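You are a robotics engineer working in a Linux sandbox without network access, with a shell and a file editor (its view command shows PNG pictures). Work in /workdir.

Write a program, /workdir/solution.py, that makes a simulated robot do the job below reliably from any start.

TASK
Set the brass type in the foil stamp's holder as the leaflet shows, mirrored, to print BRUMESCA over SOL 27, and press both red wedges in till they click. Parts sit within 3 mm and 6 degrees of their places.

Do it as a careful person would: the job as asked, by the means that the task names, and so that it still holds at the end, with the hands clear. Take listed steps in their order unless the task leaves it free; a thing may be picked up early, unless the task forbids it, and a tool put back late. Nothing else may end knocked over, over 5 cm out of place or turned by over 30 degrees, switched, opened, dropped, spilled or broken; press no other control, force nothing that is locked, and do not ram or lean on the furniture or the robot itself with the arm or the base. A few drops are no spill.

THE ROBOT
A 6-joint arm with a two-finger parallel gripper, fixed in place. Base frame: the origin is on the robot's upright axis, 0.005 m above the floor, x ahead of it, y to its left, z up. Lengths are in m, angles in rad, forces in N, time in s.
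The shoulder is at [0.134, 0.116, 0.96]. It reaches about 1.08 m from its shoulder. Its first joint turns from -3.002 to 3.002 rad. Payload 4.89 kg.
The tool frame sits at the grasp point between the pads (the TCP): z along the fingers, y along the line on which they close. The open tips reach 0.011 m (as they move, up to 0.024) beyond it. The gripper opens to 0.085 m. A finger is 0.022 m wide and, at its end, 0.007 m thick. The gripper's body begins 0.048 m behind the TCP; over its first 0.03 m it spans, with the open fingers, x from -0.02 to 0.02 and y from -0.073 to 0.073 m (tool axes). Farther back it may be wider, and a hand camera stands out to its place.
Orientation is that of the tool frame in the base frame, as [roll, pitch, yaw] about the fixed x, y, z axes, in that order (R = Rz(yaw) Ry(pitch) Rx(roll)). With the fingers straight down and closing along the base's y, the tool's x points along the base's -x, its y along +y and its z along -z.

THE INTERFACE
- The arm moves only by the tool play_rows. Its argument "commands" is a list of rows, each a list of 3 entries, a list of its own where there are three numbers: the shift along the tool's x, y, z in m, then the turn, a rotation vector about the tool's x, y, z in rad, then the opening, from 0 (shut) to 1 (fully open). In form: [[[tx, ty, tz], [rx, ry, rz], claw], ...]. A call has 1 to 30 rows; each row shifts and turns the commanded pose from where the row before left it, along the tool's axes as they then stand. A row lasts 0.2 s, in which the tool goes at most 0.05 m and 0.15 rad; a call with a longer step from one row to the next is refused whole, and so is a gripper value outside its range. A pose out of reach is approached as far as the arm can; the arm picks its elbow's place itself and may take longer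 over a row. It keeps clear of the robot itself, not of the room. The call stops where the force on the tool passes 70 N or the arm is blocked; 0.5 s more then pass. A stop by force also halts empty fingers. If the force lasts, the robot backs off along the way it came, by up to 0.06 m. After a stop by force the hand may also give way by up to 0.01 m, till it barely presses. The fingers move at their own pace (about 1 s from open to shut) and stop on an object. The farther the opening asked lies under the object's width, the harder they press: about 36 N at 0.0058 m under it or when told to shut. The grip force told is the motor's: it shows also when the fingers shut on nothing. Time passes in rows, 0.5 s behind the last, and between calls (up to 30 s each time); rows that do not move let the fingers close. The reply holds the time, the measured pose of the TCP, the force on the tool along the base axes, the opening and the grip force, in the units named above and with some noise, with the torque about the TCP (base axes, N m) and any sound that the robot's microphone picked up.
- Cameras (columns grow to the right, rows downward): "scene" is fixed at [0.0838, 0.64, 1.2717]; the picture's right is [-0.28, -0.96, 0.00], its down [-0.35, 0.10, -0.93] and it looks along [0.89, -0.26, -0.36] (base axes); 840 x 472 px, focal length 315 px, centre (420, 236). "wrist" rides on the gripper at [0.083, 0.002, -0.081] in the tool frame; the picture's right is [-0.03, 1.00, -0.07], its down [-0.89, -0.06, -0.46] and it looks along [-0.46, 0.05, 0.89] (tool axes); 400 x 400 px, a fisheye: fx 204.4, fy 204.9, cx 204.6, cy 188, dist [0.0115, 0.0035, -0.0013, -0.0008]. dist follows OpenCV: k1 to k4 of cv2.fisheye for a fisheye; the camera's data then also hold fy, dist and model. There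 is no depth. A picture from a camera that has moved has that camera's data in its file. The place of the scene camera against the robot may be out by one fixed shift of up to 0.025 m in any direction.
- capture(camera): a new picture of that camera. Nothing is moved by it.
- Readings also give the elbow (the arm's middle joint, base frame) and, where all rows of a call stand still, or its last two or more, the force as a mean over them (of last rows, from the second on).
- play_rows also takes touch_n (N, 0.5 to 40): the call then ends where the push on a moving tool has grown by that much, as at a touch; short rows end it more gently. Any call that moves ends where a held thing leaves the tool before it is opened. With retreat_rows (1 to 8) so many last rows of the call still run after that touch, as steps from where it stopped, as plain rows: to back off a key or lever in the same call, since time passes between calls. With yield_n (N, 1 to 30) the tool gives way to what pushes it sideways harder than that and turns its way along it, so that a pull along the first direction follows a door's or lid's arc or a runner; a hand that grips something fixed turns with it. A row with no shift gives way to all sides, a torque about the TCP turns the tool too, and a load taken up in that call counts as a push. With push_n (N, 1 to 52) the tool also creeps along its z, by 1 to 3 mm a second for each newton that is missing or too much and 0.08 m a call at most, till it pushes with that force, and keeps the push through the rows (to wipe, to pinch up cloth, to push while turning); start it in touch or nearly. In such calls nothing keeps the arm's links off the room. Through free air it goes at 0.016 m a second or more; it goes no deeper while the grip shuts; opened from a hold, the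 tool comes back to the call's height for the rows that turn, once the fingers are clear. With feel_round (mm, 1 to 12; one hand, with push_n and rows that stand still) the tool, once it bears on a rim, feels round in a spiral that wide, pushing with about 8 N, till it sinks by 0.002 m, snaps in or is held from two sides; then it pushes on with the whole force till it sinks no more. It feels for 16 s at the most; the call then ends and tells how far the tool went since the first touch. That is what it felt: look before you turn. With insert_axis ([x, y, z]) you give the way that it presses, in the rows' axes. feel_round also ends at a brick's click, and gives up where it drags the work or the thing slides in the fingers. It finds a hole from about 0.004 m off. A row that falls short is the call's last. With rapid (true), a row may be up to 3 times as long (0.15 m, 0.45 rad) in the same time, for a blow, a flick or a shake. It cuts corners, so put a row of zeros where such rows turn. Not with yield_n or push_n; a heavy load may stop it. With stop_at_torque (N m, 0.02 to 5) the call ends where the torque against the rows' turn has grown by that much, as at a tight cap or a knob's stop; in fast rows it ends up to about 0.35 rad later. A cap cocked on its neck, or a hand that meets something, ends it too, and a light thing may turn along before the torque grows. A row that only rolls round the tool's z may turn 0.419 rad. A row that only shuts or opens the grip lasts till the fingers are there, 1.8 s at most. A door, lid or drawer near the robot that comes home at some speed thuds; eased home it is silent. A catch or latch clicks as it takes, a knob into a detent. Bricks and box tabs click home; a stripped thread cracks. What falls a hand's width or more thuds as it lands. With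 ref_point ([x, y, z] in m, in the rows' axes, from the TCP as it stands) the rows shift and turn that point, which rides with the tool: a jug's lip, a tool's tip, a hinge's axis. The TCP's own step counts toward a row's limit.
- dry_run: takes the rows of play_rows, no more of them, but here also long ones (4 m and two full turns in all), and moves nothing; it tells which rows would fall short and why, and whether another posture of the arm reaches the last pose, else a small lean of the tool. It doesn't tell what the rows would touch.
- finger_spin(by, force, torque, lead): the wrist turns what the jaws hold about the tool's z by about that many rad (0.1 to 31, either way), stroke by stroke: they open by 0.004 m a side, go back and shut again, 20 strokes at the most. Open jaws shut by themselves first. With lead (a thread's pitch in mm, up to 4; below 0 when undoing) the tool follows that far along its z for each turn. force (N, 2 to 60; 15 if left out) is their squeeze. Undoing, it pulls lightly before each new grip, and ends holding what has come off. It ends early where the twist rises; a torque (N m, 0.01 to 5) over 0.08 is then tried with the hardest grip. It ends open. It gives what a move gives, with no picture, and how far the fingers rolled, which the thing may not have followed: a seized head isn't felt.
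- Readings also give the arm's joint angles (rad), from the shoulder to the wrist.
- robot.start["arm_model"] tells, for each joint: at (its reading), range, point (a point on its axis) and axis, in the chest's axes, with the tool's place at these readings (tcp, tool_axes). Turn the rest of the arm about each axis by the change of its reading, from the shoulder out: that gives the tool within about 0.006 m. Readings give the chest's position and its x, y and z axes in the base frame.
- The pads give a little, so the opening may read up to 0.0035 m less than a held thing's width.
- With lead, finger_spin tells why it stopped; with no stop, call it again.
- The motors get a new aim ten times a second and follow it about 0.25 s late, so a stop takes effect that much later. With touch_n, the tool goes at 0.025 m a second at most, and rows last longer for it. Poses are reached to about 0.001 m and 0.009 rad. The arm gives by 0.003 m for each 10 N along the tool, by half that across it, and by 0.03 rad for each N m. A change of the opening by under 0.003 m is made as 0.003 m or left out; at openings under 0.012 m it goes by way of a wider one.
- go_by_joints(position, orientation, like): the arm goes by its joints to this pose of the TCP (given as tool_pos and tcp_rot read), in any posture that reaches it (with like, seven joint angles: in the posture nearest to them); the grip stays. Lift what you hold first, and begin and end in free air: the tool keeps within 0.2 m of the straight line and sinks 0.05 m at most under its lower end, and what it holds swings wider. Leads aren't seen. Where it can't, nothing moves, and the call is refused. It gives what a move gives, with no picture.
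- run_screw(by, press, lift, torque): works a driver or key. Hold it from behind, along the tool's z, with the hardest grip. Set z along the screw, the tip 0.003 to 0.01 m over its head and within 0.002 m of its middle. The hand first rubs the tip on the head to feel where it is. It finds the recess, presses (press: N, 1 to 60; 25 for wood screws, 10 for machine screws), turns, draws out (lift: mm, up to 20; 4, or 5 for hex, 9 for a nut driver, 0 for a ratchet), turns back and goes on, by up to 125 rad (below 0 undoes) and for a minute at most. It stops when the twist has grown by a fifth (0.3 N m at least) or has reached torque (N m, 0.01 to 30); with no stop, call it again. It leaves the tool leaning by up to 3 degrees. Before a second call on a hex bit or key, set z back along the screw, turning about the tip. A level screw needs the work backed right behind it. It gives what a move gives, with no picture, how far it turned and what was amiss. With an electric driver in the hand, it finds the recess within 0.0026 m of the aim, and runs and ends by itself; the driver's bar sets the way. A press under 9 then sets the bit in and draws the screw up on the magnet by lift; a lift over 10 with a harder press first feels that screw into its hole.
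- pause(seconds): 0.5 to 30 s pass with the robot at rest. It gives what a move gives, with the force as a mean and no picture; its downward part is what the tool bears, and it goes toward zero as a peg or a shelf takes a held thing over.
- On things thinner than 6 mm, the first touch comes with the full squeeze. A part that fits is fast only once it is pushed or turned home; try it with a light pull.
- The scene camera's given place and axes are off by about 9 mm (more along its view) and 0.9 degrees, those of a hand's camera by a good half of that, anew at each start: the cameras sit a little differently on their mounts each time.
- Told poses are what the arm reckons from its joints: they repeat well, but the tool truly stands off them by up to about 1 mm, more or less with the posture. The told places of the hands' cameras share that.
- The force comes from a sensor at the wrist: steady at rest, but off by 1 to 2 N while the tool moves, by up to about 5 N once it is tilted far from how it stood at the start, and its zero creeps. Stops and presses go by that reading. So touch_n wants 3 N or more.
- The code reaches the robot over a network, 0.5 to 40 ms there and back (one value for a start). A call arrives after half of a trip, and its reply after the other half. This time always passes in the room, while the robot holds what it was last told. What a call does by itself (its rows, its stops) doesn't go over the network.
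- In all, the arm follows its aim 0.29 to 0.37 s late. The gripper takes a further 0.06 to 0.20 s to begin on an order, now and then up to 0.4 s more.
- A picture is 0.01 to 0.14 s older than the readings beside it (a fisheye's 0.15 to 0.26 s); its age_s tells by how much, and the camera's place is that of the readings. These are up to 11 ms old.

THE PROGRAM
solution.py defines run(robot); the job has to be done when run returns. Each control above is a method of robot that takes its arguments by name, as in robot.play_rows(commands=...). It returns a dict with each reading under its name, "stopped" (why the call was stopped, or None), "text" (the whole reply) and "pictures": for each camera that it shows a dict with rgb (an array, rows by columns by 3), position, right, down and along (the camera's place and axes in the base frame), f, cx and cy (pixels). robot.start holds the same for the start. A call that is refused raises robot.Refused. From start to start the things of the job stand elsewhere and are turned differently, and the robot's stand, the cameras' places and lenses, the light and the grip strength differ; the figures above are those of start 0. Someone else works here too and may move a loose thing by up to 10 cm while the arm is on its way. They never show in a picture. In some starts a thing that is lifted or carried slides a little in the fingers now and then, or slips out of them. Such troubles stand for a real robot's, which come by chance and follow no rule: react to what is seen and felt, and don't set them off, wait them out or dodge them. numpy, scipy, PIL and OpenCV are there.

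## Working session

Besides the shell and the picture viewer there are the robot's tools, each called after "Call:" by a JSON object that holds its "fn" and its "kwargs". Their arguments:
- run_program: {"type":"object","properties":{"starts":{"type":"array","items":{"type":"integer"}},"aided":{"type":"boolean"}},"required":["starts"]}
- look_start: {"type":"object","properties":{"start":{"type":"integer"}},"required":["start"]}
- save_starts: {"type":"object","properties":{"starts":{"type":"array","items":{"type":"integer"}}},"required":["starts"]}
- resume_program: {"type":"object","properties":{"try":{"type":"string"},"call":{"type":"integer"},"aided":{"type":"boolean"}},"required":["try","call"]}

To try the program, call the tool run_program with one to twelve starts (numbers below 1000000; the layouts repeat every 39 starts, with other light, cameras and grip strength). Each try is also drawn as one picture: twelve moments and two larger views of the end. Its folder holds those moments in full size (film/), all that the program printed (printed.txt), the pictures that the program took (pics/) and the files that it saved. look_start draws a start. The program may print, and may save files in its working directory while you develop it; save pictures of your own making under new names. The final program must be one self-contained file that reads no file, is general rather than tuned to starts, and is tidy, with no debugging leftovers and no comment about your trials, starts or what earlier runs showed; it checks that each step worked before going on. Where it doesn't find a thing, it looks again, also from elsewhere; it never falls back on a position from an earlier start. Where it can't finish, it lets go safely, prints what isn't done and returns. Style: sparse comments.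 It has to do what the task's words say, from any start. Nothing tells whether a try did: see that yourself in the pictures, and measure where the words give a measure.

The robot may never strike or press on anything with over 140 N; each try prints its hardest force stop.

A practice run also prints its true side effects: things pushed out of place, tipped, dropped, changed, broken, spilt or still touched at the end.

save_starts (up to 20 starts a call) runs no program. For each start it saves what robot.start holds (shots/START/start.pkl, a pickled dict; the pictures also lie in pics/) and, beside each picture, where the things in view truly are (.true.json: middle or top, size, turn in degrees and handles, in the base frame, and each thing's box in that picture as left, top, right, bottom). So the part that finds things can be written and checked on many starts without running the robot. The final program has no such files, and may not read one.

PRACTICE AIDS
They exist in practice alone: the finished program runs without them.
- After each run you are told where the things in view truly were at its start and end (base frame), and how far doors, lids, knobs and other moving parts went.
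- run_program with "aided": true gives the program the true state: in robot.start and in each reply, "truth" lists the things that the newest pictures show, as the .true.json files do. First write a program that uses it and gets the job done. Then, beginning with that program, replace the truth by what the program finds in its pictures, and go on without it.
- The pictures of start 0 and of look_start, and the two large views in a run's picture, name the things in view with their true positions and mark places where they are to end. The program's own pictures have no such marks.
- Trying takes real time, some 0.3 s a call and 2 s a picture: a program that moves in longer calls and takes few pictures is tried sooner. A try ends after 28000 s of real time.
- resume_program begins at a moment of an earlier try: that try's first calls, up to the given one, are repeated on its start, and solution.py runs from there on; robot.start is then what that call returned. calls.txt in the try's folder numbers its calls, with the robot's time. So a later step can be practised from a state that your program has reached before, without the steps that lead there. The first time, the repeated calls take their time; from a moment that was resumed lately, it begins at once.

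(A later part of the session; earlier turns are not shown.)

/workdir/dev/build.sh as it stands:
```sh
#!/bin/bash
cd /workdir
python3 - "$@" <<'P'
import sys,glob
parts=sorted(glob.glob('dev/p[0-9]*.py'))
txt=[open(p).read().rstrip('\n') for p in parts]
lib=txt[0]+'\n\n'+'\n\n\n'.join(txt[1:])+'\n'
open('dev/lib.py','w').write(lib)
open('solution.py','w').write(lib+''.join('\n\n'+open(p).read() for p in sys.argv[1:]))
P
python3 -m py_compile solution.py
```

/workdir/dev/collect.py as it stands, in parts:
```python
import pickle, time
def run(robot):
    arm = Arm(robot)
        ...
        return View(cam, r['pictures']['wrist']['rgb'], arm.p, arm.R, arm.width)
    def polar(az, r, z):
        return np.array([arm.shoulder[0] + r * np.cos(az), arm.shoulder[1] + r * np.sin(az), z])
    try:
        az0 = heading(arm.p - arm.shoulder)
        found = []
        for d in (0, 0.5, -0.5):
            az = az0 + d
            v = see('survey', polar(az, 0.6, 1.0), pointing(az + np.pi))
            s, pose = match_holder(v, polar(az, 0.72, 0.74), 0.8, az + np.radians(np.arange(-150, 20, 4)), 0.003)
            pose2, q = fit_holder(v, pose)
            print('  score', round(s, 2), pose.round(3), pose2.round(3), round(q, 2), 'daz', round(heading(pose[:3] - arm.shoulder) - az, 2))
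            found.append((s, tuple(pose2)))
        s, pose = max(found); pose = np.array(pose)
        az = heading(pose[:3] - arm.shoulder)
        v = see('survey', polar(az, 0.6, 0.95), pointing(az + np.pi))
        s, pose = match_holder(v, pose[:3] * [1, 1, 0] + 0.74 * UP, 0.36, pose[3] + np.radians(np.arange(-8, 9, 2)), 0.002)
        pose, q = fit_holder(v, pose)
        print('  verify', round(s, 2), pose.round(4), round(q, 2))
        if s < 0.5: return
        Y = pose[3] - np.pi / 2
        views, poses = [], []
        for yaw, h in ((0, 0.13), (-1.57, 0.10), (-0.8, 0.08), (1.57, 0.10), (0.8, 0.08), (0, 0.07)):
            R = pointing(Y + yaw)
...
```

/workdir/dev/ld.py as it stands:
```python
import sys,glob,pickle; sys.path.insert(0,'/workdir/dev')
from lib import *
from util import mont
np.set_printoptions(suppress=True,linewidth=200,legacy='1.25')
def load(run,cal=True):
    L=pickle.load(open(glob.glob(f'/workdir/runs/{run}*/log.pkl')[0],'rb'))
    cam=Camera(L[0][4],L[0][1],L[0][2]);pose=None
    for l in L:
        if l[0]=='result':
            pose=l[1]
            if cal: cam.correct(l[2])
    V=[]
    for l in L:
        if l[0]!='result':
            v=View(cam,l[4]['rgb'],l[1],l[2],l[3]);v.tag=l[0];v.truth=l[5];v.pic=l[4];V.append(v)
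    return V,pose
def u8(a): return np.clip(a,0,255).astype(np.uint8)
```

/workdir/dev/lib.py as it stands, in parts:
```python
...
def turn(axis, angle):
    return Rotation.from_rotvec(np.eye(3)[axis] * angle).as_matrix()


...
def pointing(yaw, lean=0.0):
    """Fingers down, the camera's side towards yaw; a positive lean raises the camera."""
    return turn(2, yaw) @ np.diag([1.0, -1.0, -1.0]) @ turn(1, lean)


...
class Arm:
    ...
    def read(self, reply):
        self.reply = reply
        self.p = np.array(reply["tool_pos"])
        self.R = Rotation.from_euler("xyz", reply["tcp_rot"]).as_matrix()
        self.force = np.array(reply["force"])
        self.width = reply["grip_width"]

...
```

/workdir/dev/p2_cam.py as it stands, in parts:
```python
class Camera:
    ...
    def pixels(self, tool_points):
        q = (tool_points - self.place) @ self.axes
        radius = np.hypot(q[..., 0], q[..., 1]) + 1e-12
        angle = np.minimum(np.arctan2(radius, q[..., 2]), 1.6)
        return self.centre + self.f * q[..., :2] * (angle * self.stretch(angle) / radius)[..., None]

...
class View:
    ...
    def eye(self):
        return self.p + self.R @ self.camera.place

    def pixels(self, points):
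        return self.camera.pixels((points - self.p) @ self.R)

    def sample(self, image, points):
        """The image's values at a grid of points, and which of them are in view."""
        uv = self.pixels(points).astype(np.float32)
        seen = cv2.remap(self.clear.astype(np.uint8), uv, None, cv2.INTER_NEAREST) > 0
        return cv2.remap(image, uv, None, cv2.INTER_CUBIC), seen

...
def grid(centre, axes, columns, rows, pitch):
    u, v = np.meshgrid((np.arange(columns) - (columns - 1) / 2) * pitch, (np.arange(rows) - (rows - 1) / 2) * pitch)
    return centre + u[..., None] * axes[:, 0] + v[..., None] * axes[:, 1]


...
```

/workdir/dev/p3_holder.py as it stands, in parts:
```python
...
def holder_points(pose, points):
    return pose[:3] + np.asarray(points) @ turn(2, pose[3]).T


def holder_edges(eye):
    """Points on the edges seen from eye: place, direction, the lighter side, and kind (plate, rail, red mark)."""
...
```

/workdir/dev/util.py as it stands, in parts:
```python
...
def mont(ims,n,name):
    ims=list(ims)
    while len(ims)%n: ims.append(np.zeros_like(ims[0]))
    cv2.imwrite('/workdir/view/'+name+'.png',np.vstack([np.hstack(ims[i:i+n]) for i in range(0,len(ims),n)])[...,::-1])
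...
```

Call:
{"fn": "run_program", "kwargs": {"starts": [9,8,5], "aided": true}}

```text
start 9: the program ran to its end; ended at 75 s after 65 calls; force stops 0; side effects: none; picture: runs/007_start9/film.png
truly, at the start (base frame, m): letter b slug middle [0.58, 0.474, 0.75], turned 4.0 degrees; letter r slug middle [0.111, 0.575, 0.75], turned 24.0 degrees; letter u slug middle [0.479, 0.485, 0.75], turned 114.0 degrees; letter m slug middle [0.17, 0.732, 0.75], turned -8.0 degrees; letter e slug middle [0.614, 0.441, 0.75], turned 166.0 degrees; letter s slug middle [0.518, 0.386, 0.75], turned 91.0 degrees; letter c slug middle [0.273, 0.614, 0.75], turned 69.0 degrees; letter a slug middle [0.514, 0.444, 0.75], turned 104.0 degrees; letter s slug middle [0.796, 0.417, 0.75], turned 127.0 degrees; letter o slug middle [0.491, 0.662, 0.75], turned 83.0 degrees; letter l slug middle [0.443, 0.448, 0.75], turned -19.0 degrees; blank slug middle [0.368, 0.522, 0.747], turned -15.0 degrees; figure two slug middle [0.69, 0.404, 0.75], turned 105.0 degrees; figure seven slug middle [0.656, 0.436, 0.75], turned -97.0 degrees; locking wedge middle [0.359, 0.444, 0.746], turned 46.0 degrees; letter p slug middle [0.26, 0.528, 0.75], turned 74.0 degrees
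truly, at the end (base frame, m): letter b slug middle [0.58, 0.474, 0.75], turned 4.0 degrees; letter r slug middle [0.111, 0.575, 0.75], turned 24.0 degrees; letter u slug middle [0.479, 0.485, 0.75], turned 114.0 degrees; letter m slug middle [0.17, 0.732, 0.75], turned -8.0 degrees; letter e slug middle [0.614, 0.441, 0.75], turned 166.0 degrees; letter s slug middle [0.518, 0.386, 0.75], turned 91.0 degrees; letter c slug middle [0.273, 0.614, 0.75], turned 69.0 degrees; letter a slug middle [0.514, 0.444, 0.75], turned 104.0 degrees; letter s slug middle [0.796, 0.417, 0.75], turned 127.0 degrees; letter o slug middle [0.491, 0.662, 0.75], turned 83.0 degrees; letter l slug middle [0.443, 0.448, 0.75], turned -19.0 degrees; blank slug middle [0.368, 0.522, 0.747], turned -15.0 degrees; figure two slug middle [0.69, 0.404, 0.75], turned 105.0 degrees; figure seven slug middle [0.656, 0.436, 0.75], turned -97.0 degrees; locking wedge middle [0.359, 0.444, 0.746], turned 46.0 degrees; letter p slug middle [0.26, 0.528, 0.75], turned 74.0 degrees
  0.56   0.729 -0.121] 0.87 daz -0.08
survey [-0.5  0.3 -0.1] [-3.   0.6 -6.2] None -0.218 0.218
  score 0.54 [ 0.467  0.563  0.74  -0.146] [ 0.483  0.561  0.727 -0.119] 0.82 daz -0.55
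survey [ 0.5 -0.4  0.1] [ 1.9 -0.1 -0.2] None -0.227 0.227
  score 0.44 [ 0.5    0.55   0.74  -0.099] [ 0.498  0.56   0.73  -0.118] 0.88 daz 0.4
survey [ 0.4  0.5 -0.3] [ 1.2 -1.7 -1.8] None -0.225 0.223
  verify 0.7 [ 0.4992  0.5603  0.7293 -0.1234] 0.99
calib [ 0.6  0.2 -0.2] [-0.2 -1.6 -0.9] None -0.712 0.711
  cal 0.76 [ 0.4999  0.5611  0.7294 -0.1179] 0.97
calib [ 0.6 -0.1  0.1] [-1.3  2.2 -5. ] None 0.822 -0.823
  cal 0.85 [ 0.4974  0.5621  0.7296 -0.1182] 0.97
calib [0.4 0.5 0.4] [-2.5  0.6 -4.8] None 0.072 -0.073
  cal 0.77 [ 0.4982  0.561   0.7294 -0.1223] 1.0
calib [1.  0.6 0.6] [ 3.6 -0.5 -4.9] None -2.274 2.275
  cal 0.81 [ 0.5013  0.5635  0.7295 -0.1205] 0.96
calib [0.8 0.6 0.5] [-0.4  0.5 -2.9] None -1.499 1.5
  cal 0.74 [ 0.5008  0.5618  0.7294 -0.1192] 0.92
calib [0.6 0.5 0.1] [-1.8  1.8 -0.9] None -0.71 0.711
  cal 0.72 [ 0.4997  0.5612  0.7294 -0.1166] 0.91
calib [ 0.4991  0.5628  0.7294 -0.1197] 0.23 [-0.0017  0.0009  0.0001 -0.0001 -0.0002 -0.0001]
touch 0.7378 [0.3 1.5 0.8] true 0.738
calib [ 0.4992  0.5628  0.7378 -0.1197] 0.22 [-0.0017  0.0008 -0.0083 -0.     -0.0005 -0.    ]
over [ 0.6  1.1 -0.6] [ 2.2  1.3 -1.8] None -0.424 0.425
over [ 0.5  0.4 -0.5] [ 2.4  3.3 -1.8] None -0.756 0.757
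over [ 0.2 -0.5 -0.4] [ 2.4  3.3 -1.8] None -0.951 0.951
close [ 0.2 -0.4 -0.5] [ 2.4  3.3 -1.8] None -1.065 1.065
close [-0.2 -0.2 -0.4] [ 0.4  3.6 -1.9] None -0.93 0.93
close [ 0.3 -0.4 -0.2] [ 2.4  3.3 -1.8] None -0.866 0.867
close [0.2 0.2 0.1] [ 2.4  3.3 -1.8] None -1.026 1.028
close [0.2 0.3 0.2] [ 0.2  1.6 -1.9] None -0.969 0.968
close [ 0.1  0.3 -0.1] [ 2.2  1.3 -1.8] None -0.935 0.935
close [-0.1  0.8 -0.4] [ 0.2  1.6 -1.9] None -0.869 0.87
close [-0.3  1.  -0.2] [ 2.2  1.3 -1.8] None -0.935 0.936
close [-0.2  0.9 -0.8] [ 0.4  3.6 -1.9] None -0.853 0.853
close [ 0.3  1.  -0.7] [ 0.4  3.6 -1.9] None -0.77 0.77
close [ 0.2  1.  -0. ] [ 0.4  3.6 -1.9] None -0.628 0.629
close [-0.2  1.1 -0.2] [ 2.4  3.3 -1.8] None -0.78 0.781
close [-0.3  1.3 -0. ] [ 2.2  1.3 -1.8] None -0.689 0.689
close [ 0.1  1.4 -0.4] [ 0.4  3.6 -1.9] None -0.606 0.607
close [ 0.3  2.  -0.5] [ 0.2  1.6 -1.9] None -0.401 0.401
close [ 0.6  1.8 -0.7] [ 2.4  3.3 -1.8] None -0.457 0.457
close [0.5 1.9 0.2] [ 0.2  1.6 -1.9] None -0.218 0.218
close [ 0.2  2.1 -0.7] [ 2.4  3.3 -1.8] None -0.188 0.19

start 8: the program ran to its end; ended at 15 s after 8 calls; force stops 0; side effects: none; picture: runs/007_start8/film.png
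truly, at the start (base frame, m): letter b slug middle [0.272, 0.652, 0.756], turned 150.0 degrees; letter r slug middle [0.506, 0.781, 0.756], turned -122.0 degrees; letter u slug middle [0.369, 0.619, 0.756], turned 122.0 degrees; letter m slug middle [0.367, 0.856, 0.756], turned -98.0 degrees; letter e slug middle [0.511, 0.704, 0.756], turned 37.0 degrees; letter s slug middle [0.235, 0.677, 0.756], turned 167.0 degrees; letter c slug middle [0.145, 0.641, 0.756], turned 78.0 degrees; letter a slug middle [-0.014, 0.842, 0.756], turned -90.0 degrees; letter s slug middle [0.039, 0.6, 0.756], turned 56.0 degrees; letter o slug middle [0.099, 0.799, 0.756], turned 139.0 degrees; letter l slug middle [0.159, 0.713, 0.756], turned -29.0 degrees; blank slug middle [0.374, 0.697, 0.753], turned -174.0 degrees; figure two slug middle [0.421, 0.845, 0.756], turned 137.0 degrees; figure seven slug middle [0.55, 0.671, 0.756], turned -43.0 degrees; locking wedge middle [0.199, 0.696, 0.752], turned -139.0 degrees; locking wedge middle [0.188, 0.833, 0.752], turned 165.0 degrees
truly, at the end (base frame, m): letter b slug middle [0.272, 0.652, 0.756], turned 150.0 degrees; letter r slug middle [0.506, 0.781, 0.756], turned -122.0 degrees; letter u slug middle [0.369, 0.619, 0.756], turned 122.0 degrees; letter e slug middle [0.511, 0.704, 0.756], turned 37.0 degrees; letter s slug middle [0.235, 0.677, 0.756], turned 167.0 degrees; letter c slug middle [0.145, 0.641, 0.756], turned 78.0 degrees; letter a slug middle [-0.014, 0.842, 0.756], turned -90.0 degrees; letter s slug middle [0.039, 0.6, 0.756], turned 56.0 degrees; letter o slug middle [0.099, 0.799, 0.756], turned 139.0 degrees; letter l slug middle [0.159, 0.713, 0.756], turned -29.0 degrees; blank slug middle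 [0.374, 0.697, 0.753], turned -174.0 degrees; figure seven slug middle [0.55, 0.671, 0.756], turned -43.0 degrees; locking wedge middle [0.199, 0.696, 0.752], turned -139.0 degrees; locking wedge middle [0.188, 0.833, 0.752], turned 165.0 degrees; letter p slug middle [0.015, 0.673, 0.756], turned 124.0 degrees; type leaflet middle [0.291, 0.999, 0.877], turned 3.0 degrees
0.13395964000000005 0.8170600311437721 0.09999140999999998 0.24202748
survey [0.1 0.3 0.2] [-4.   1.6  1. ] None -0.223 0.225
  score 0.4 [0.29 0.8  0.74 0.08] [0.28  0.807 0.734 0.038] 0.42 daz 0.48
survey [-0.2  0.4  0.2] [ 0.4  1.5 -2. ] None -0.223 0.223
  score 0.48 [ 0.167  0.977  0.74  -0.258] [ 0.161  0.929  0.768 -0.061] 0.34 daz 0.15
survey [1.1 0.2 0.2] [-0.   2.1 -4. ] None -0.222 0.221
  score 0.32 [ 0.609 -0.065  0.74   0.068] [ 0.598 -0.082  0.723  0.059] 0.3 daz -0.43
survey [ 0.8  0.7 -0.4] [-2.6 -5.3  1.5] None -0.225 0.225
  verify 0.21 [ 0.1465  0.9253  0.7454 -0.4175] 0.18

start 5: the program ran to its end; ended at 71 s after 61 calls; force stops 0; side effects: none; picture: runs/007_start5/film.png
truly, at the start (base frame, m): letter b slug middle [0.271, 0.432, 0.757], turned 145.0 degrees; letter r slug middle [0.51, 0.47, 0.757], turned -81.0 degrees; letter u slug middle [0.447, 0.388, 0.757], turned 29.0 degrees; letter m slug middle [0.66, 0.475, 0.757], turned 86.0 degrees; letter e slug middle [0.596, 0.512, 0.757], turned 83.0 degrees; letter s slug middle [0.264, 0.607, 0.757], turned 4.0 degrees; letter c slug middle [0.572, 0.465, 0.757], turned 82.0 degrees; letter a slug middle [0.663, 0.696, 0.757], turned 168.0 degrees; letter s slug middle [0.194, 0.621, 0.757], turned 168.0 degrees; letter o slug middle [0.463, 0.435, 0.757], turned -163.0 degrees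; letter l slug middle [0.155, 0.702, 0.757], turned -71.0 degrees; blank slug middle [0.172, 0.509, 0.755], turned 146.0 degrees; figure two slug middle [0.38, 0.393, 0.757], turned 174.0 degrees; figure seven slug middle [0.728, 0.411, 0.757], turned -85.0 degrees; locking wedge middle [0.718, 0.492, 0.754], turned 76.0 degrees; locking wedge middle [0.452, 0.478, 0.754], turned 122.0 degrees
truly, at the end (base frame, m): letter b slug middle [0.271, 0.432, 0.757], turned 145.0 degrees; letter r slug middle [0.51, 0.47, 0.757], turned -81.0 degrees; letter u slug middle [0.447, 0.388, 0.757], turned 29.0 degrees; letter m slug middle [0.66, 0.475, 0.757], turned 86.0 degrees; letter e slug middle [0.596, 0.512, 0.757], turned 83.0 degrees; letter s slug middle [0.264, 0.607, 0.757], turned 4.0 degrees; letter c slug middle [0.572, 0.465, 0.757], turned 82.0 degrees; letter a slug middle [0.663, 0.696, 0.757], turned 168.0 degrees; letter s slug middle [0.194, 0.621, 0.757], turned 168.0 degrees; letter o slug middle [0.463, 0.435, 0.757], turned -163.0 degrees; letter l slug middle [0.155, 0.702, 0.757], turned -71.0 degrees; blank slug middle [0.172, 0.509, 0.755], turned 146.0 degrees; figure two slug middle [0.38, 0.393, 0.757], turned 174.0 degrees; figure seven slug middle [0.728, 0.411, 0.757], turned -85.0 degrees; locking wedge middle [0.718, 0.492, 0.754], turned 76.0 degrees; locking wedge middle [0.452, 0.478, 0.754], turned 122.0 degrees
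0007706000000002 0.24208649999999998
survey [ 0.1 -0.   0.5] [-3.   0.3  0.5] None -0.225 0.226
  score 0.39 [-0.063  0.733  0.74  -0.178] [ 0.015  0.718  0.74  -0.161] 0.19 daz 0.13
survey [-0.7 -0.6  0.6] [-3.7 -1.7 -2.5] None -0.222 0.221
  score 0.44 [-0.072  0.55   0.74   1.439] [-0.08   0.546  0.764  1.465] 0.14 daz -0.3
survey [ 0.5 -0.2  0.6] [-2.5 -0.5  4.5] None -0.23 0.23
  score 0.78 [ 0.465  0.575  0.74  -0.189] [ 0.467  0.575  0.736 -0.167] 0.91 daz -0.14
survey [-0.2  0.6  0.4] [-2.9  2.8  0.6] None -0.225 0.225
  verify 0.82 [ 0.4671  0.5724  0.7362 -0.1659] 0.73
calib [-0.1  0.8  0.2] [-0.3 -1.6 -0.3] None -0.625 0.626
  cal 0.82 [ 0.4659  0.5772  0.737  -0.1637] 0.9
calib [ 0.  -0.   0.6] [-1.2  2.2  0.5] None 0.908 -0.908
  cal 0.84 [ 0.4635  0.5627  0.737  -0.168 ] 0.98
calib [-0.4  0.7  1.5] [-4.1 -0.4 -2.3] None 0.162 -0.162
  cal 0.81 [ 0.4673  0.5694  0.7375 -0.1665] 0.93
calib [-0.2  0.9  1.4] [ 1.6 -0.3 -2.3] None -2.183 2.181
  cal 0.84 [ 0.4514  0.5793  0.7377 -0.1671] 0.97
calib [-0.2 -0.   1.4] [ 0.4 -0.5  0.7] None -1.41 1.41
  cal 0.76 [ 0.4591  0.5813  0.7374 -0.1663] 0.91
calib [0.1 0.3 1. ] [0.3 1.6 0.7] None -0.621 0.622
  cal 0.77 [ 0.4659  0.5772  0.7372 -0.1649] 0.83
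calib [ 0.4575  0.571   0.7373 -0.1621] 0.23 [ 0.0077  0.007   0.0002  0.0008 -0.0021 -0.0043]
touch 0.746 [0. 0. 0.] true 0.746
calib [ 0.4575  0.571   0.746  -0.1624] 0.23 [ 0.0077  0.007  -0.0085  0.0006 -0.0023 -0.004 ]
over [-0.3  0.3 -0.3] [0.1 0.6 1.7] None -0.305 0.307
over [-0.4  0.2 -1. ] [0.3 1.6 1.7] None -0.663 0.665
over [ 0.3 -0.9 -0.5] [0.1 0.6 1.7] None -0.885 0.885
close [ 0.4 -0.9 -0.3] [ 0.1  0.6 -0.3] None -1.0 0.999
close [-0.4 -0.2 -0.3] [-1.9  0.9  1.7] None -0.904 0.904
close [-0.4 -0.2 -0.2] [0.1 0.6 1.7] None -0.887 0.887
close [-0.1 -0.4  0.1] [0.3 1.6 1.7] None -0.747 0.746
close [-0.4 -0.6 -0.1] [0.1 0.6 1.7] None -0.801 0.802
close [-0.1 -0.3 -0.2] [0.1 0.6 1.7] None -0.836 0.837
close [-0.   0.2 -0.9] [0.1 0.6 1.7] None -0.778 0.779
close [-0.5 -0.2 -0.2] [0.1 0.6 1.7] None -0.78 0.78
close [-0.4 -0.2 -0.1] [0.1 0.6 1.7] None -0.833 0.832
close [-0.2  0.1 -0.6] [-1.9  0.9  1.7] None -0.714 0.713
close [-0.4 -0.4 -0.2] [0.1 0.6 1.7] None -0.75 0.752
close [-0.2  0.   0. ] [0.1 0.6 1.7] None -0.543 0.545
close [-0.5  0.7 -0.3] [-1.9  0.9  1.7] None -0.356 0.356
close [ 0.3  0.4 -0.4] [0.1 0.6 1.7] None -0.25 0.251
close [-0.3  0.4 -0.2] [0.1 0.6 1.7] None -0.297 0.297
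close [-0.2  0.2  0. ] [-1.9  0.9  1.7] None -0.157 0.158
```

```bash
cd /workdir; python3 - <<'E'
p='dev/collect.py';s=open(p).read()
s=s.replace("import pickle, time\n","import pickle, time, builtins\n_f = open('notes.txt', 'w')\ndef print(*a): builtins.print(*a, file=_f, flush=True)\n")
s=s.replace("polar(az, 0.6, 1.0), pointing(az + np.pi))","polar(az, 0.62, 1.02), pointing(az + np.pi, -0.3))")
s=s.replace("found.append((s, tuple(pose2)))","found.append((s + q, tuple(pose2)))")
s=s.replace("polar(az, 0.6, 0.95), pointing(az + np.pi))","polar(az, 0.66, 0.98), pointing(az + np.pi, -0.25))")
open(p,'w').write(s)
E
dev/build.sh dev/collect.py
```

```text
(no output)
```

Call:
{"fn": "run_program", "kwargs": {"starts": [8,2,6,10,3,0], "aided": true}}

```text
start 8: the program ran to its end; ended at 72 s after 61 calls; force stops 0; side effects: none; picture: runs/008_start8/film.png
truly, at the start (base frame, m): letter b slug middle [0.272, 0.652, 0.756], turned 150.0 degrees; letter r slug middle [0.506, 0.781, 0.756], turned -122.0 degrees; letter u slug middle [0.369, 0.619, 0.756], turned 122.0 degrees; letter m slug middle [0.367, 0.856, 0.756], turned -98.0 degrees; letter e slug middle [0.511, 0.704, 0.756], turned 37.0 degrees; letter s slug middle [0.235, 0.677, 0.756], turned 167.0 degrees; letter c slug middle [0.145, 0.641, 0.756], turned 78.0 degrees; letter a slug middle [-0.014, 0.842, 0.756], turned -90.0 degrees; letter s slug middle [0.039, 0.6, 0.756], turned 56.0 degrees; letter o slug middle [0.099, 0.799, 0.756], turned 139.0 degrees; letter l slug middle [0.159, 0.713, 0.756], turned -29.0 degrees; blank slug middle [0.374, 0.697, 0.753], turned -174.0 degrees; figure two slug middle [0.421, 0.845, 0.756], turned 137.0 degrees; figure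 seven slug middle [0.55, 0.671, 0.756], turned -43.0 degrees; locking wedge middle [0.199, 0.696, 0.752], turned -139.0 degrees; locking wedge middle [0.188, 0.833, 0.752], turned 165.0 degrees
truly, at the end (base frame, m): letter b slug middle [0.272, 0.652, 0.756], turned 150.0 degrees; letter r slug middle [0.506, 0.781, 0.756], turned -122.0 degrees; letter u slug middle [0.369, 0.619, 0.756], turned 122.0 degrees; letter m slug middle [0.367, 0.856, 0.756], turned -98.0 degrees; letter e slug middle [0.511, 0.704, 0.756], turned 37.0 degrees; letter s slug middle [0.235, 0.677, 0.756], turned 167.0 degrees; letter a slug middle [-0.014, 0.842, 0.756], turned -90.0 degrees; letter s slug middle [0.039, 0.6, 0.756], turned 56.0 degrees; letter o slug middle [0.099, 0.799, 0.756], turned 139.0 degrees; letter l slug middle [0.159, 0.713, 0.756], turned -29.0 degrees; blank slug middle [0.374, 0.697, 0.753], turned -174.0 degrees; figure two slug middle [0.421, 0.845, 0.756], turned 137.0 degrees; figure seven slug middle [0.55, 0.671, 0.756], turned -43.0 degrees; locking wedge middle [0.188, 0.833, 0.752], turned 165.0 degrees; letter p slug middle [0.015, 0.673, 0.756], turned 124.0 degrees; type leaflet middle [0.291, 0.999, 0.877], turned 3.0 degrees

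start 2: the program ran to its end; ended at 78 s after 63 calls; force stops 0; side effects: none; picture: runs/008_start2/film.png
truly, at the start (base frame, m): letter b slug middle [0.43, 0.62, 0.745], turned 111.0 degrees; letter r slug middle [0.459, 0.429, 0.745], turned -2.0 degrees; letter u slug middle [0.368, 0.465, 0.745], turned 59.0 degrees; letter m slug middle [0.623, 0.479, 0.745], turned 90.0 degrees; letter e slug middle [0.137, 0.446, 0.745], turned 33.0 degrees; letter s slug middle [0.381, 0.419, 0.745], turned 6.0 degrees; letter c slug middle [0.335, 0.639, 0.745], turned -102.0 degrees; letter a slug middle [0.52, 0.417, 0.745], turned -117.0 degrees; letter s slug middle [0.278, 0.452, 0.745], turned 108.0 degrees; letter o slug middle [0.491, 0.616, 0.745], turned 93.0 degrees; letter l slug middle [0.758, 0.485, 0.745], turned -94.0 degrees; blank slug middle [0.612, 0.402, 0.742], turned -67.0 degrees; figure two slug middle [0.7, 0.578, 0.745], turned 151.0 degrees; figure seven slug middle [0.515, 0.378, 0.745], turned 6.0 degrees; locking wedge middle [0.813, 0.605, 0.741], turned -23.0 degrees; locking wedge middle [0.316, 0.401, 0.741], turned -76.0 degrees
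truly, at the end (base frame, m): letter b slug middle [0.43, 0.62, 0.745], turned 111.0 degrees; letter r slug middle [0.505, 0.465, 0.745], turned -2.0 degrees; letter u slug middle [0.368, 0.465, 0.745], turned 59.0 degrees; letter m slug middle [0.623, 0.479, 0.745], turned 90.0 degrees; letter e slug middle [0.137, 0.446, 0.745], turned 33.0 degrees; letter s slug middle [0.381, 0.419, 0.745], turned 6.0 degrees; letter c slug middle [0.335, 0.639, 0.745], turned -102.0 degrees; letter a slug middle [0.52, 0.417, 0.745], turned -117.0 degrees; letter s slug middle [0.278, 0.452, 0.745], turned 108.0 degrees; letter o slug middle [0.491, 0.616, 0.745], turned 93.0 degrees; letter l slug middle [0.758, 0.485, 0.745], turned -94.0 degrees; blank slug middle [0.612, 0.402, 0.742], turned -67.0 degrees; figure two slug middle [0.7, 0.578, 0.745], turned 151.0 degrees; figure seven slug middle [0.515, 0.378, 0.745], turned 6.0 degrees; locking wedge middle [0.316, 0.401, 0.741], turned -76.0 degrees; letter p slug middle [0.192, 0.598, 0.745], turned 102.0 degrees

start 6: the program ran to its end; ended at 75 s after 61 calls; force stops 0; side effects: none; picture: runs/008_start6/film.png
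truly, at the start (base frame, m): letter b slug middle [0.731, 0.007, 0.76], turned -9.0 degrees; letter r slug middle [0.619, -0.276, 0.76], turned 97.0 degrees; letter u slug middle [0.802, -0.755, 0.76], turned -79.0 degrees; letter m slug middle [0.672, -0.363, 0.76], turned 14.0 degrees; letter e slug middle [0.611, -0.325, 0.76], turned -164.0 degrees; letter s slug middle [0.573, -0.342, 0.76], turned 49.0 degrees; letter c slug middle [0.699, -0.304, 0.76], turned -179.0 degrees; letter a slug middle [0.559, -0.513, 0.76], turned -130.0 degrees; letter s slug middle [0.672, -0.59, 0.76], turned -100.0 degrees; letter o slug middle [0.57, -0.429, 0.76], turned -114.0 degrees; letter l slug middle [0.868, -0.636, 0.76], turned -127.0 degrees; blank slug middle [0.643, -0.443, 0.758], turned 13.0 degrees; figure two slug middle [0.851, -0.109, 0.76], turned -73.0 degrees; figure seven slug middle [0.643, -0.082, 0.76], turned 8.0 degrees; locking wedge middle [0.603, -0.092, 0.756], turned 149.0 degrees; locking wedge middle [0.805, -0.581, 0.756], turned 82.0 degrees
truly, at the end (base frame, m): letter b slug middle [0.731, 0.007, 0.76], turned -9.0 degrees; letter r slug middle [0.619, -0.276, 0.76], turned 97.0 degrees; letter u slug middle [0.802, -0.755, 0.76], turned -79.0 degrees; letter m slug middle [0.672, -0.363, 0.76], turned 14.0 degrees; letter e slug middle [0.611, -0.325, 0.76], turned -164.0 degrees; letter s slug middle [0.573, -0.342, 0.76], turned 49.0 degrees; letter c slug middle [0.699, -0.304, 0.76], turned -179.0 degrees; letter a slug middle [0.559, -0.513, 0.76], turned -130.0 degrees; letter s slug middle [0.672, -0.59, 0.76], turned -100.0 degrees; letter o slug middle [0.57, -0.429, 0.76], turned -114.0 degrees; letter l slug middle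 [0.868, -0.636, 0.76], turned -127.0 degrees; blank slug middle [0.643, -0.443, 0.758], turned 13.0 degrees; figure two slug middle [0.851, -0.109, 0.76], turned -73.0 degrees; figure seven slug middle [0.643, -0.082, 0.76], turned 8.0 degrees; locking wedge middle [0.603, -0.092, 0.756], turned 149.0 degrees; locking wedge middle [0.805, -0.581, 0.756], turned 82.0 degrees

start 10: the program ran to its end; ended at 81 s after 65 calls; force stops 0; side effects: none; picture: runs/008_start10/film.png
truly, at the start (base frame, m): letter b slug middle [0.1, 0.641, 0.757], turned -85.0 degrees; letter r slug middle [0.182, 0.669, 0.757], turned -57.0 degrees; letter u slug middle [0.499, 0.714, 0.757], turned -98.0 degrees; letter m slug middle [0.288, 0.636, 0.757], turned -14.0 degrees; letter e slug middle [0.08, 0.787, 0.757], turned 144.0 degrees; letter a slug middle [0.407, 0.835, 0.757], turned -54.0 degrees; letter s slug middle [0.308, 0.847, 0.757], turned -28.0 degrees; letter o slug middle [0.424, 0.741, 0.757], turned 175.0 degrees; letter l slug middle [0.394, 0.688, 0.757], turned 157.0 degrees; blank slug middle [-0.029, 0.713, 0.754], turned -93.0 degrees; figure two slug middle [0.546, 0.818, 0.757], turned 77.0 degrees; figure seven slug middle [0.322, 0.693, 0.757], turned -148.0 degrees; locking wedge middle [0.374, 0.596, 0.753], turned 13.0 degrees; letter p slug middle [0.055, 0.669, 0.757], turned 80.0 degrees
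truly, at the end (base frame, m): letter b slug middle [0.1, 0.641, 0.757], turned -85.0 degrees; letter r slug middle [0.182, 0.669, 0.757], turned -57.0 degrees; letter u slug middle [0.499, 0.714, 0.757], turned -98.0 degrees; letter m slug middle [0.288, 0.636, 0.757], turned -14.0 degrees; letter e slug middle [0.08, 0.787, 0.757], turned 144.0 degrees; letter s slug middle [0.161, 0.804, 0.757], turned 19.0 degrees; letter c slug middle [0.204, 0.847, 0.757], turned 29.0 degrees; letter a slug middle [0.407, 0.835, 0.757], turned -54.0 degrees; letter s slug middle [0.308, 0.847, 0.757], turned -28.0 degrees; letter o slug middle [0.424, 0.741, 0.757], turned 175.0 degrees; letter l slug middle [0.394, 0.688, 0.757], turned 157.0 degrees; blank slug middle [-0.029, 0.713, 0.754], turned -93.0 degrees; figure two slug middle [0.546, 0.818, 0.757], turned 77.0 degrees; figure seven slug middle [0.322, 0.693, 0.757], turned -148.0 degrees; locking wedge middle [0.374, 0.596, 0.753], turned 13.0 degrees; locking wedge middle [0.085, 0.738, 0.753], turned 126.0 degrees

start 3: the program ran to its end; ended at 69 s after 61 calls; force stops 0; side effects: none; picture: runs/008_start3/film.png
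truly, at the start (base frame, m): letter b slug middle [0.594, 0.573, 0.756], turned 148.0 degrees; letter r slug middle [0.598, 0.698, 0.756], turned -59.0 degrees; letter u slug middle [0.366, 0.564, 0.756], turned 149.0 degrees; letter m slug middle [0.717, 0.532, 0.756], turned -67.0 degrees; letter e slug middle [0.335, 0.605, 0.756], turned 21.0 degrees; letter s slug middle [0.568, 0.503, 0.756], turned -167.0 degrees; letter c slug middle [0.264, 0.661, 0.756], turned 152.0 degrees; letter a slug middle [0.319, 0.672, 0.756], turned 88.0 degrees; letter s slug middle [0.447, 0.527, 0.756], turned -162.0 degrees; letter o slug middle [0.442, 0.737, 0.756], turned 161.0 degrees; letter l slug middle [0.081, 0.656, 0.756], turned 131.0 degrees; blank slug middle [0.403, 0.558, 0.753], turned 58.0 degrees; figure two slug middle [0.465, 0.594, 0.756], turned 106.0 degrees; figure seven slug middle [0.668, 0.717, 0.756], turned -91.0 degrees; locking wedge middle [0.764, 0.583, 0.752], turned -162.0 degrees; locking wedge middle [0.535, 0.721, 0.752], turned -139.0 degrees
truly, at the end (base frame, m): letter b slug middle [0.594, 0.573, 0.756], turned 148.0 degrees; letter r slug middle [0.598, 0.698, 0.756], turned -59.0 degrees; letter u slug middle [0.366, 0.564, 0.756], turned 149.0 degrees; letter m slug middle [0.717, 0.532, 0.756], turned -67.0 degrees; letter e slug middle [0.335, 0.605, 0.756], turned 21.0 degrees; letter s slug middle [0.568, 0.503, 0.756], turned -167.0 degrees; letter c slug middle [0.264, 0.661, 0.756], turned 152.0 degrees; letter a slug middle [0.319, 0.672, 0.756], turned 88.0 degrees; letter s slug middle [0.447, 0.527, 0.756], turned -162.0 degrees; letter o slug middle [0.442, 0.737, 0.756], turned 161.0 degrees; letter l slug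 middle [0.081, 0.656, 0.756], turned 131.0 degrees; blank slug middle [0.403, 0.558, 0.753], turned 58.0 degrees; figure two slug middle [0.465, 0.594, 0.756], turned 106.0 degrees; figure seven slug middle [0.668, 0.717, 0.756], turned -91.0 degrees; locking wedge middle [0.764, 0.583, 0.752], turned -162.0 degrees; locking wedge middle [0.535, 0.721, 0.752], turned -139.0 degrees

start 0: the program ran to its end; ended at 76 s after 61 calls; force stops 0; side effects: none; picture: runs/008_start0/film.png
truly, at the start (base frame, m): letter b slug middle [0.659, 0.498, 0.747], turned -79.0 degrees; letter r slug middle [0.779, 0.152, 0.747], turned 126.0 degrees; letter u slug middle [0.925, 0.108, 0.747], turned 38.0 degrees; letter m slug middle [0.583, 0.739, 0.747], turned 81.0 degrees; letter e slug middle [0.707, 0.324, 0.747], turned -140.0 degrees; letter s slug middle [0.556, 0.578, 0.747], turned 165.0 degrees; letter c slug middle [0.786, 0.468, 0.747], turned 113.0 degrees; letter a slug middle [0.735, 0.193, 0.747], turned -157.0 degrees; letter s slug middle [1.069, 0.314, 0.747], turned 113.0 degrees; letter o slug middle [0.909, 0.238, 0.747], turned 138.0 degrees; letter l slug middle [0.479, 0.595, 0.747], turned -162.0 degrees; blank slug middle [1.013, 0.151, 0.744], turned -25.0 degrees; figure two slug middle [0.768, 0.293, 0.747], turned -144.0 degrees; figure seven slug middle [0.954, 0.182, 0.747], turned 100.0 degrees; locking wedge middle [0.666, 0.271, 0.743], turned -130.0 degrees; locking wedge middle [0.876, 0.281, 0.743], turned 133.0 degrees
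truly, at the end (base frame, m): letter b slug middle [0.659, 0.498, 0.747], turned -79.0 degrees; letter r slug middle [0.779, 0.152, 0.747], turned 126.0 degrees; letter m slug middle [0.583, 0.739, 0.747], turned 81.0 degrees; letter e slug middle [0.707, 0.324, 0.747], turned -140.0 degrees; letter s slug middle [0.556, 0.578, 0.747], turned 165.0 degrees; letter c slug middle [0.786, 0.468, 0.747], turned 113.0 degrees; letter a slug middle [0.735, 0.193, 0.747], turned -157.0 degrees; letter l slug middle [0.479, 0.595, 0.747], turned -162.0 degrees; figure two slug middle [0.768, 0.293, 0.747], turned -144.0 degrees; locking wedge middle [0.666, 0.271, 0.743], turned -130.0 degrees; letter p slug middle [0.528, 0.498, 0.747], turned 39.0 degrees; type leaflet middle [0.884, 0.576, 0.868], turned -34.0 degrees
```

```bash
cd /workdir; for d in runs/008*; do echo $d; grep -E 'score|verify' $d/notes.txt | awk '{printf "%s %s %s %s | ", $2, $(NF-2), $(NF-1), $NF}'; echo; grep -E '^  cal' $d/notes.txt | awk '{printf "%s %s | ", $2, $NF}'; echo; grep -A1 touch $d/notes.txt; done
```

```text
runs/008_start0
0.39 0.26 daz -0.39 | 0.45 0.84 daz 0.31 | 0.36 0.15 daz 0.38 | 0.71 0.7411 -0.5987] 0.74 | 
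0.75 0.95 | 0.84 0.95 | 0.76 0.95 | 0.84 0.93 | 0.73 0.9 | 0.71 0.92 | 
touch 0.7344 [-0.5  0.   0.9] true 0.735
calib [ 0.7584  0.3912  0.7344 -0.5922] 0.25 [-0.0006 -0.0029  0.0096 -0.0062 -0.0119 -0.0056]
runs/008_start10
0.4 0.29 daz 0.0 | 0.41 0.27 daz -0.48 | 0.69 0.61 daz -0.23 | 0.77 0.742 0.1681] 0.75 | 
0.75 0.9 | 0.67 0.94 | 0.7 0.85 | 0.76 0.95 | 0.64 0.82 | 0.71 0.68 | 
touch 0.7332000000000001 [-0.3 -0.8  0.8] true 0.745
calib [0.2715 0.7549 0.7332 0.1683] 0.24 [ 0.0007 -0.0024  0.0109  0.0001 -0.011  -0.0002]
runs/008_start2
0.74 0.89 daz -0.07 | 0.49 0.8 daz -0.53 | 0.44 0.41 daz 0.44 | 0.75 -0.122 ] 0.9 | 
0.76 0.93 | 0.78 0.94 | 0.74 0.98 | 0.8 0.91 | 0.71 0.9 | 0.71 0.85 | 
touch 0.7339 [ 0.1 -0.1  0.6] true 0.733
calib [ 0.4831  0.5455  0.7339 -0.1224] 0.21 [ 0.0042  0.0003 -0.0008 -0.0047  0.002  -0.0008]
runs/008_start3
0.65 0.6 daz -0.2 | 0.39 0.15 daz -0.02 | 0.51 0.83 daz 0.28 | 0.78 0.7382 -0.2116] 0.72 | 
0.78 0.87 | 0.8 0.95 | 0.72 0.95 | 0.8 0.93 | 0.7 0.91 | 0.74 0.89 | 
touch 0.7438 [-0.5  0.   0.1] true 0.744
calib [ 0.484   0.6554  0.7438 -0.216 ] 0.25 [ 0.0049 -0.001  -0.0055 -0.0041 -0.0085  0.007 ]
runs/008_start6
0.59 0.75 daz 0.12 | 0.63 0.98 daz -0.39 | 0.45 0.65 daz 0.6 | 0.7 0.7492 -1.6752] 0.77 | 
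0.78 0.98 | 0.82 0.98 | 0.78 0.98 | 0.83 0.9 | 0.77 0.94 | 0.73 0.94 | 
touch 0.7476 [-0.2  0.4  0.6] true 0.749
calib [ 0.7573 -0.3583  0.7476 -1.6751] 0.25 [-0.002  -0.0027  0.0017 -0.0068  0.002  -0.001 ]
runs/008_start8
0.42 0.83 daz 0.46 | 0.47 0.34 daz 0.15 | 0.35 0.23 daz 0.04 | 0.62 0.7389 0.0455] 0.7 | 
0.66 0.86 | 0.79 0.91 | 0.67 0.94 | 0.75 0.91 | 0.62 0.89 | 0.63 0.86 | 
touch 0.7447 [ 0.7 -0.1  0.3] true 0.744
calib [0.302  0.7761 0.7447 0.0505] 0.21 [ 0.003  -0.     -0.0042 -0.0038 -0.0105 -0.0012]
```

```bash
cd /workdir; cut -c1-150 runs/008_start10/notes.txt | head -30; sed -n 20,27p runs/008_start10/calls.txt | cut -c1-250; cat > /tmp/a.py <<'E'
from ld import *
ims=[]
for r in ('008_start10','008_start8','007_start5'):
    V,pose=load(r)
    for v in [v for v in V if v.tag=='calib'][-1:]+[v for v in V if v.tag=='over']:
        im=u8(v.rgb).copy()
        if v.tag=='calib':
            for u in v.pixels(holder_points(pose,holder_edges((v.eye-pose[:3])@turn(2,pose[3]))[:,:3])): im[int(round(u[1])),int(round(u[0]))]=0,255,0
        ims.append(im[::-1,::-1])
mont(ims,4,'a')
E
./py /tmp/a.py
```

```text
0.13401425999999997 0.8170492503520919 0.10000277999999999 0.24209770000000003
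survey [-0.5  0.4  0.2] [1.1 2.3 3.6] None -0.239 0.24
  score 0.4 [-0.276  0.677  0.74   0.18 ] [-0.277  0.685  0.732  0.176] 0.29 daz 0.0
survey [42.3 52.4  0.2] [   2.7   -2.1 -110.9] None -0.234 0.234
  score 0.41 [-0.222  0.541  0.74   1.728] [-0.211  0.553  0.724  1.746] 0.27 daz -0.48
survey [67.5 -6.9  0.2] [  -4.8    2.  -107.4] None -0.239 0.239
  score 0.69 [0.27  0.757 0.74  0.169] [0.27  0.755 0.74  0.167] 0.61 daz -0.23
survey [ 68.9 -23.9   0.6] [-2.10e+00  1.00e-01 -1.07e+02] None -0.222 0.222
  verify 0.77 [0.2688 0.7532 0.742  0.1681] 0.75
calib [ 82.8 -28.4   0.4] [  -3.9   -0.9 -108.3] None -0.597 0.597
  cal 0.75 [0.2691 0.7531 0.7437 0.1664] 0.9
calib [ 81.6 -30.6  -0.3] [   1.1    4.2 -106.3] None 0.932 -0.932
  cal 0.67 [0.2701 0.7571 0.7444 0.1654] 0.94
calib [ 82.3 -29.   -0.1] [   0.5   -2.5 -112.3] None 0.185 -0.187
  cal 0.7 [0.2687 0.7562 0.7437 0.1622] 0.85
calib [ 81.  -26.2   0.1] [   3.3    2.4 -110.3] None -2.161 2.161
  cal 0.76 [0.2733 0.7526 0.7429 0.168 ] 0.95
calib [ 82.4 -26.5  -0.2] [  -2.8    2.2 -113.3] None -1.384 1.383
  cal 0.64 [0.2702 0.7532 0.7409 0.1785] 0.82
calib [ 83.4 -27.6   0.6] [   0.2   -1.6 -110.3] None -0.597 0.596
  cal 0.71 [0.2692 0.7543 0.7433 0.1635] 0.68
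calib [0.2715 0.7549 0.7435 0.1681] 0.24 [ 0.0007 -0.0024  0.0006  0.0002 -0.0111 -0.0001]
touch 0.7332000000000001 [-0.3 -0.8  0.8] true 0.745
calib [0.2715 0.7549 0.7332 0.1683] 0.24 [ 0.0007 -0.0024  0.0109  0.0001 -0.011  -0.0002]
over [74.9 -1.2 -0.3] [   2.    -0.2 -108.3] None -0.321 0.323
over [ 77.9 -29.2  -0.4] [   1.8    1.8 -110.3] None -0.637 0.637
over [ 80.3 -53.4  -1. ] [   1.8    1.8 -110.3] None -0.84 0.84
close [ 83.9 -55.5  -1.1] [ 1.000e-01 -6.000e-01 -1.083e+02] None -0.836 0.837
close [ 78.  -53.1  -0.4] [   1.9    0.8 -110.3] None -0.859 0.858
close [ 88.2 -48.4  -0.4] [   0.    -0.4 -108.3] None -0.757 0.758
20 32.3 s capture
21 34.8 s play_rows
22 41.1 s play_rows
23 42.2 s play_rows
24 45.3 s play_rows
25 45.4 s capture
26 47.8 s play_rows
27 47.8 s capture
```

View /workdir/view/a.png

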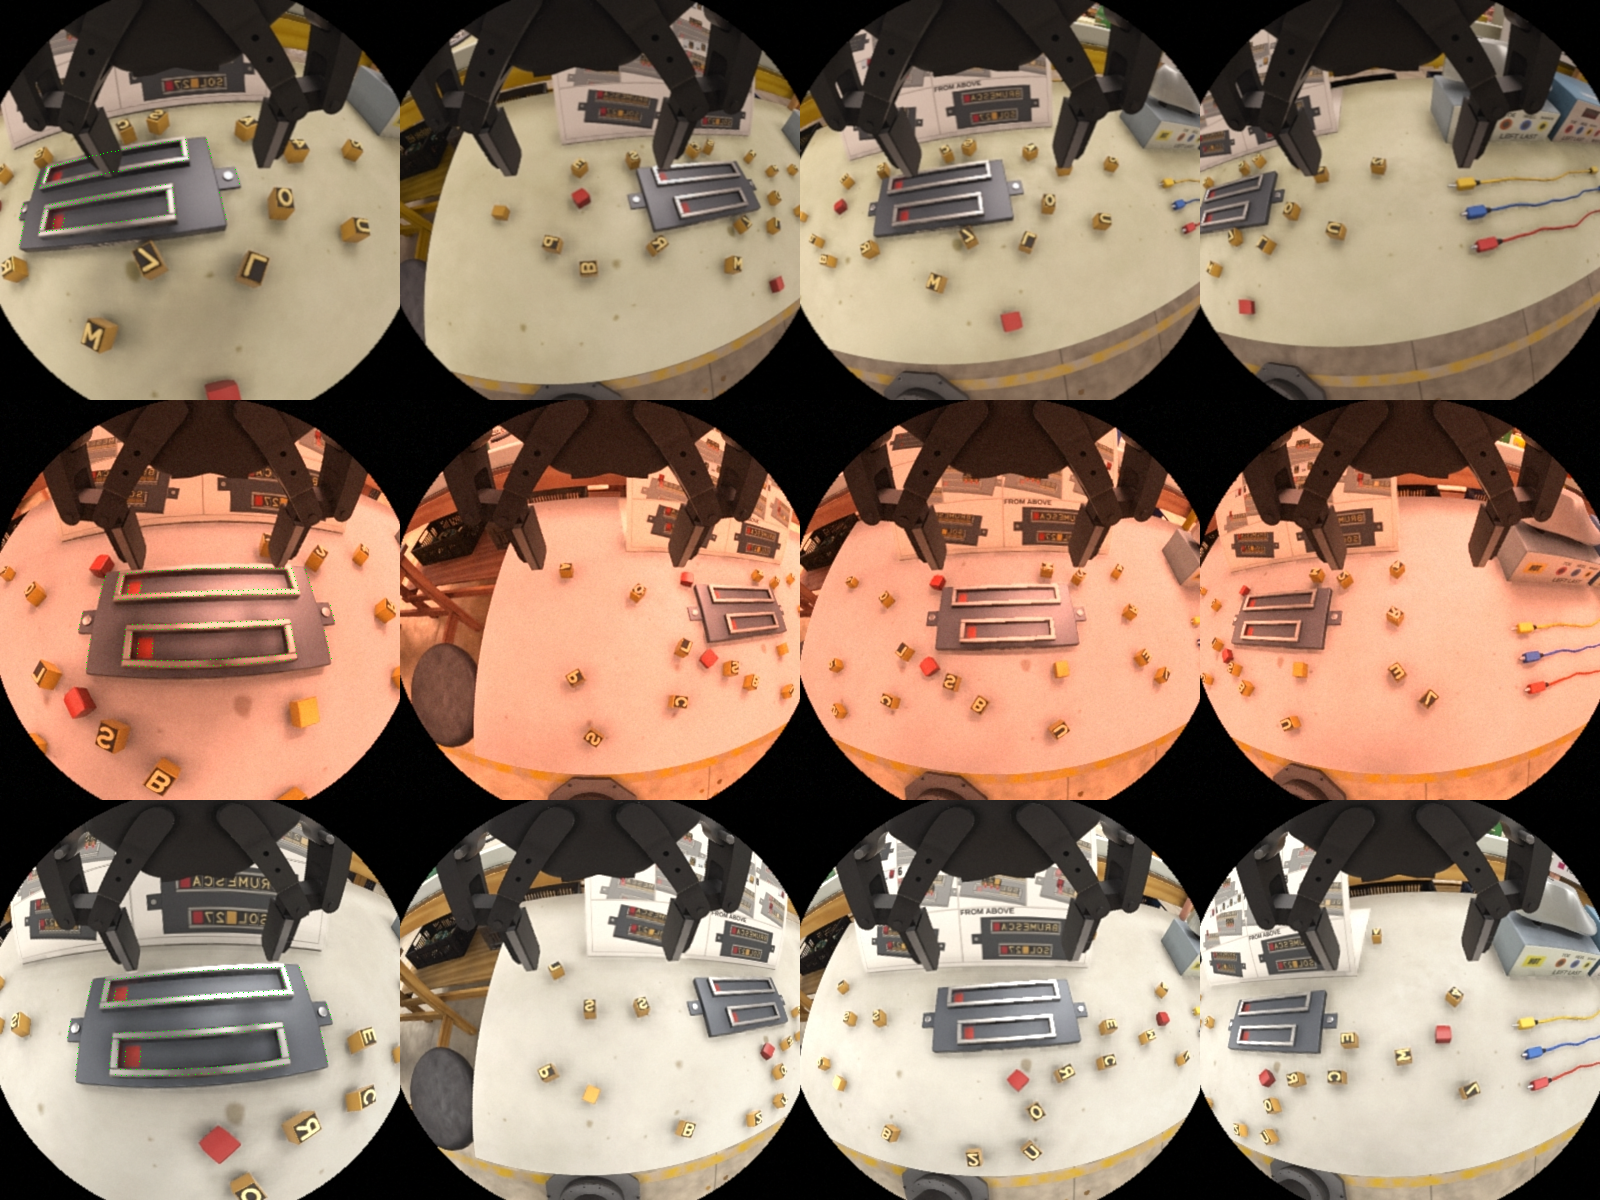

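```bash
cd /workdir; cat > dev/glyphs0.py <<'E'
from ld import *
RUNS=['007_start9','007_start5','008_start8','008_start2','008_start6','008_start3','008_start0']
def code(n):
    w=n.split()
    return {'two':'2','seven':'7','four':'4'}.get(w[1],w[1].upper()) if len(w)==3 else (' ' if w[0]=='blank' else 'W')
if __name__=='__main__':
    S={};P=0.0002
    for r in RUNS:
        V,pose=load(r);T=pose[2]
        for v in V:
            for t in v.truth:
                if 'leaflet' in t['name']: lf=t
            if v.tag not in('close','calib'): continue
            for t in v.truth:
                if 'slug' not in t['name']: continue
                c=np.array([*t['centre'][:2],T+t['size'][2]-0.0004]);d=v.eye-c
                if norm(d)>0.15 or d[2]/norm(d)<0.85: continue
                im,seen=v.sample(v.rgb,grid(c,turn(2,np.radians(t['yaw']))@np.diag([1,-1,1]),120,140,P))
                if seen.all(): S.setdefault(code(t['name']),[]).append(im)
        try: print(r,((np.array(lf['centre'])-pose[:3])@turn(2,pose[3])).round(3),lf['yaw']-np.degrees(pose[3]),lf['size'],lf['tilt'],lf['foot_top_z']);del lf
        except NameError: pass
    out={}
    for k,ims in sorted(S.items()):
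        g=[i[...,:2].mean(2) for i in ims];W=[np.eye(2,3,dtype=np.float32) for _ in ims]
        mask=np.zeros((140,120),np.uint8);mask[18:122,18:102]=1
        al=ims
        for it in range(3):
            m=np.mean([a[...,:2].mean(2) for a in al],0);al=[]
            for j,i in enumerate(ims):
                try:
                    if k!=' ': W[j]=cv2.findTransformECC(m,g[j],W[j],cv2.MOTION_EUCLIDEAN,(3,30,1e-4),mask,3)[1]
                except cv2.error: continue
                al.append(cv2.warpAffine(i,W[j],(120,140),flags=cv2.WARP_INVERSE_MAP|cv2.INTER_CUBIC,borderMode=cv2.BORDER_REPLICATE))
        out[k]=np.mean(al,0);print(k,len(al),end='; ')
    pickle.dump(out,open('/tmp/glyph0.pkl','wb'))
    mont([cv2.resize(u8(o),None,fx=2.5,fy=2.5,interpolation=cv2.INTER_CUBIC) for o in out.values()],5,'a')
E
./py dev/glyphs0.py
```

```text
007_start9 [-0.001  0.224  0.133] -0.14041612525859737 [0.42, 0.193, 0.265] 0 [0.738, 1.003]
008_start2 [-0.     0.224  0.132] 0.015283916576232848 [0.42, 0.193, 0.265] 0 [0.733, 0.999]
  12; 2 14; 4 1; 7 11; A 7; B 8; C 11; E 18; L 9; M 10; O 9; P 2; R 9; S 26; U 15; 
```

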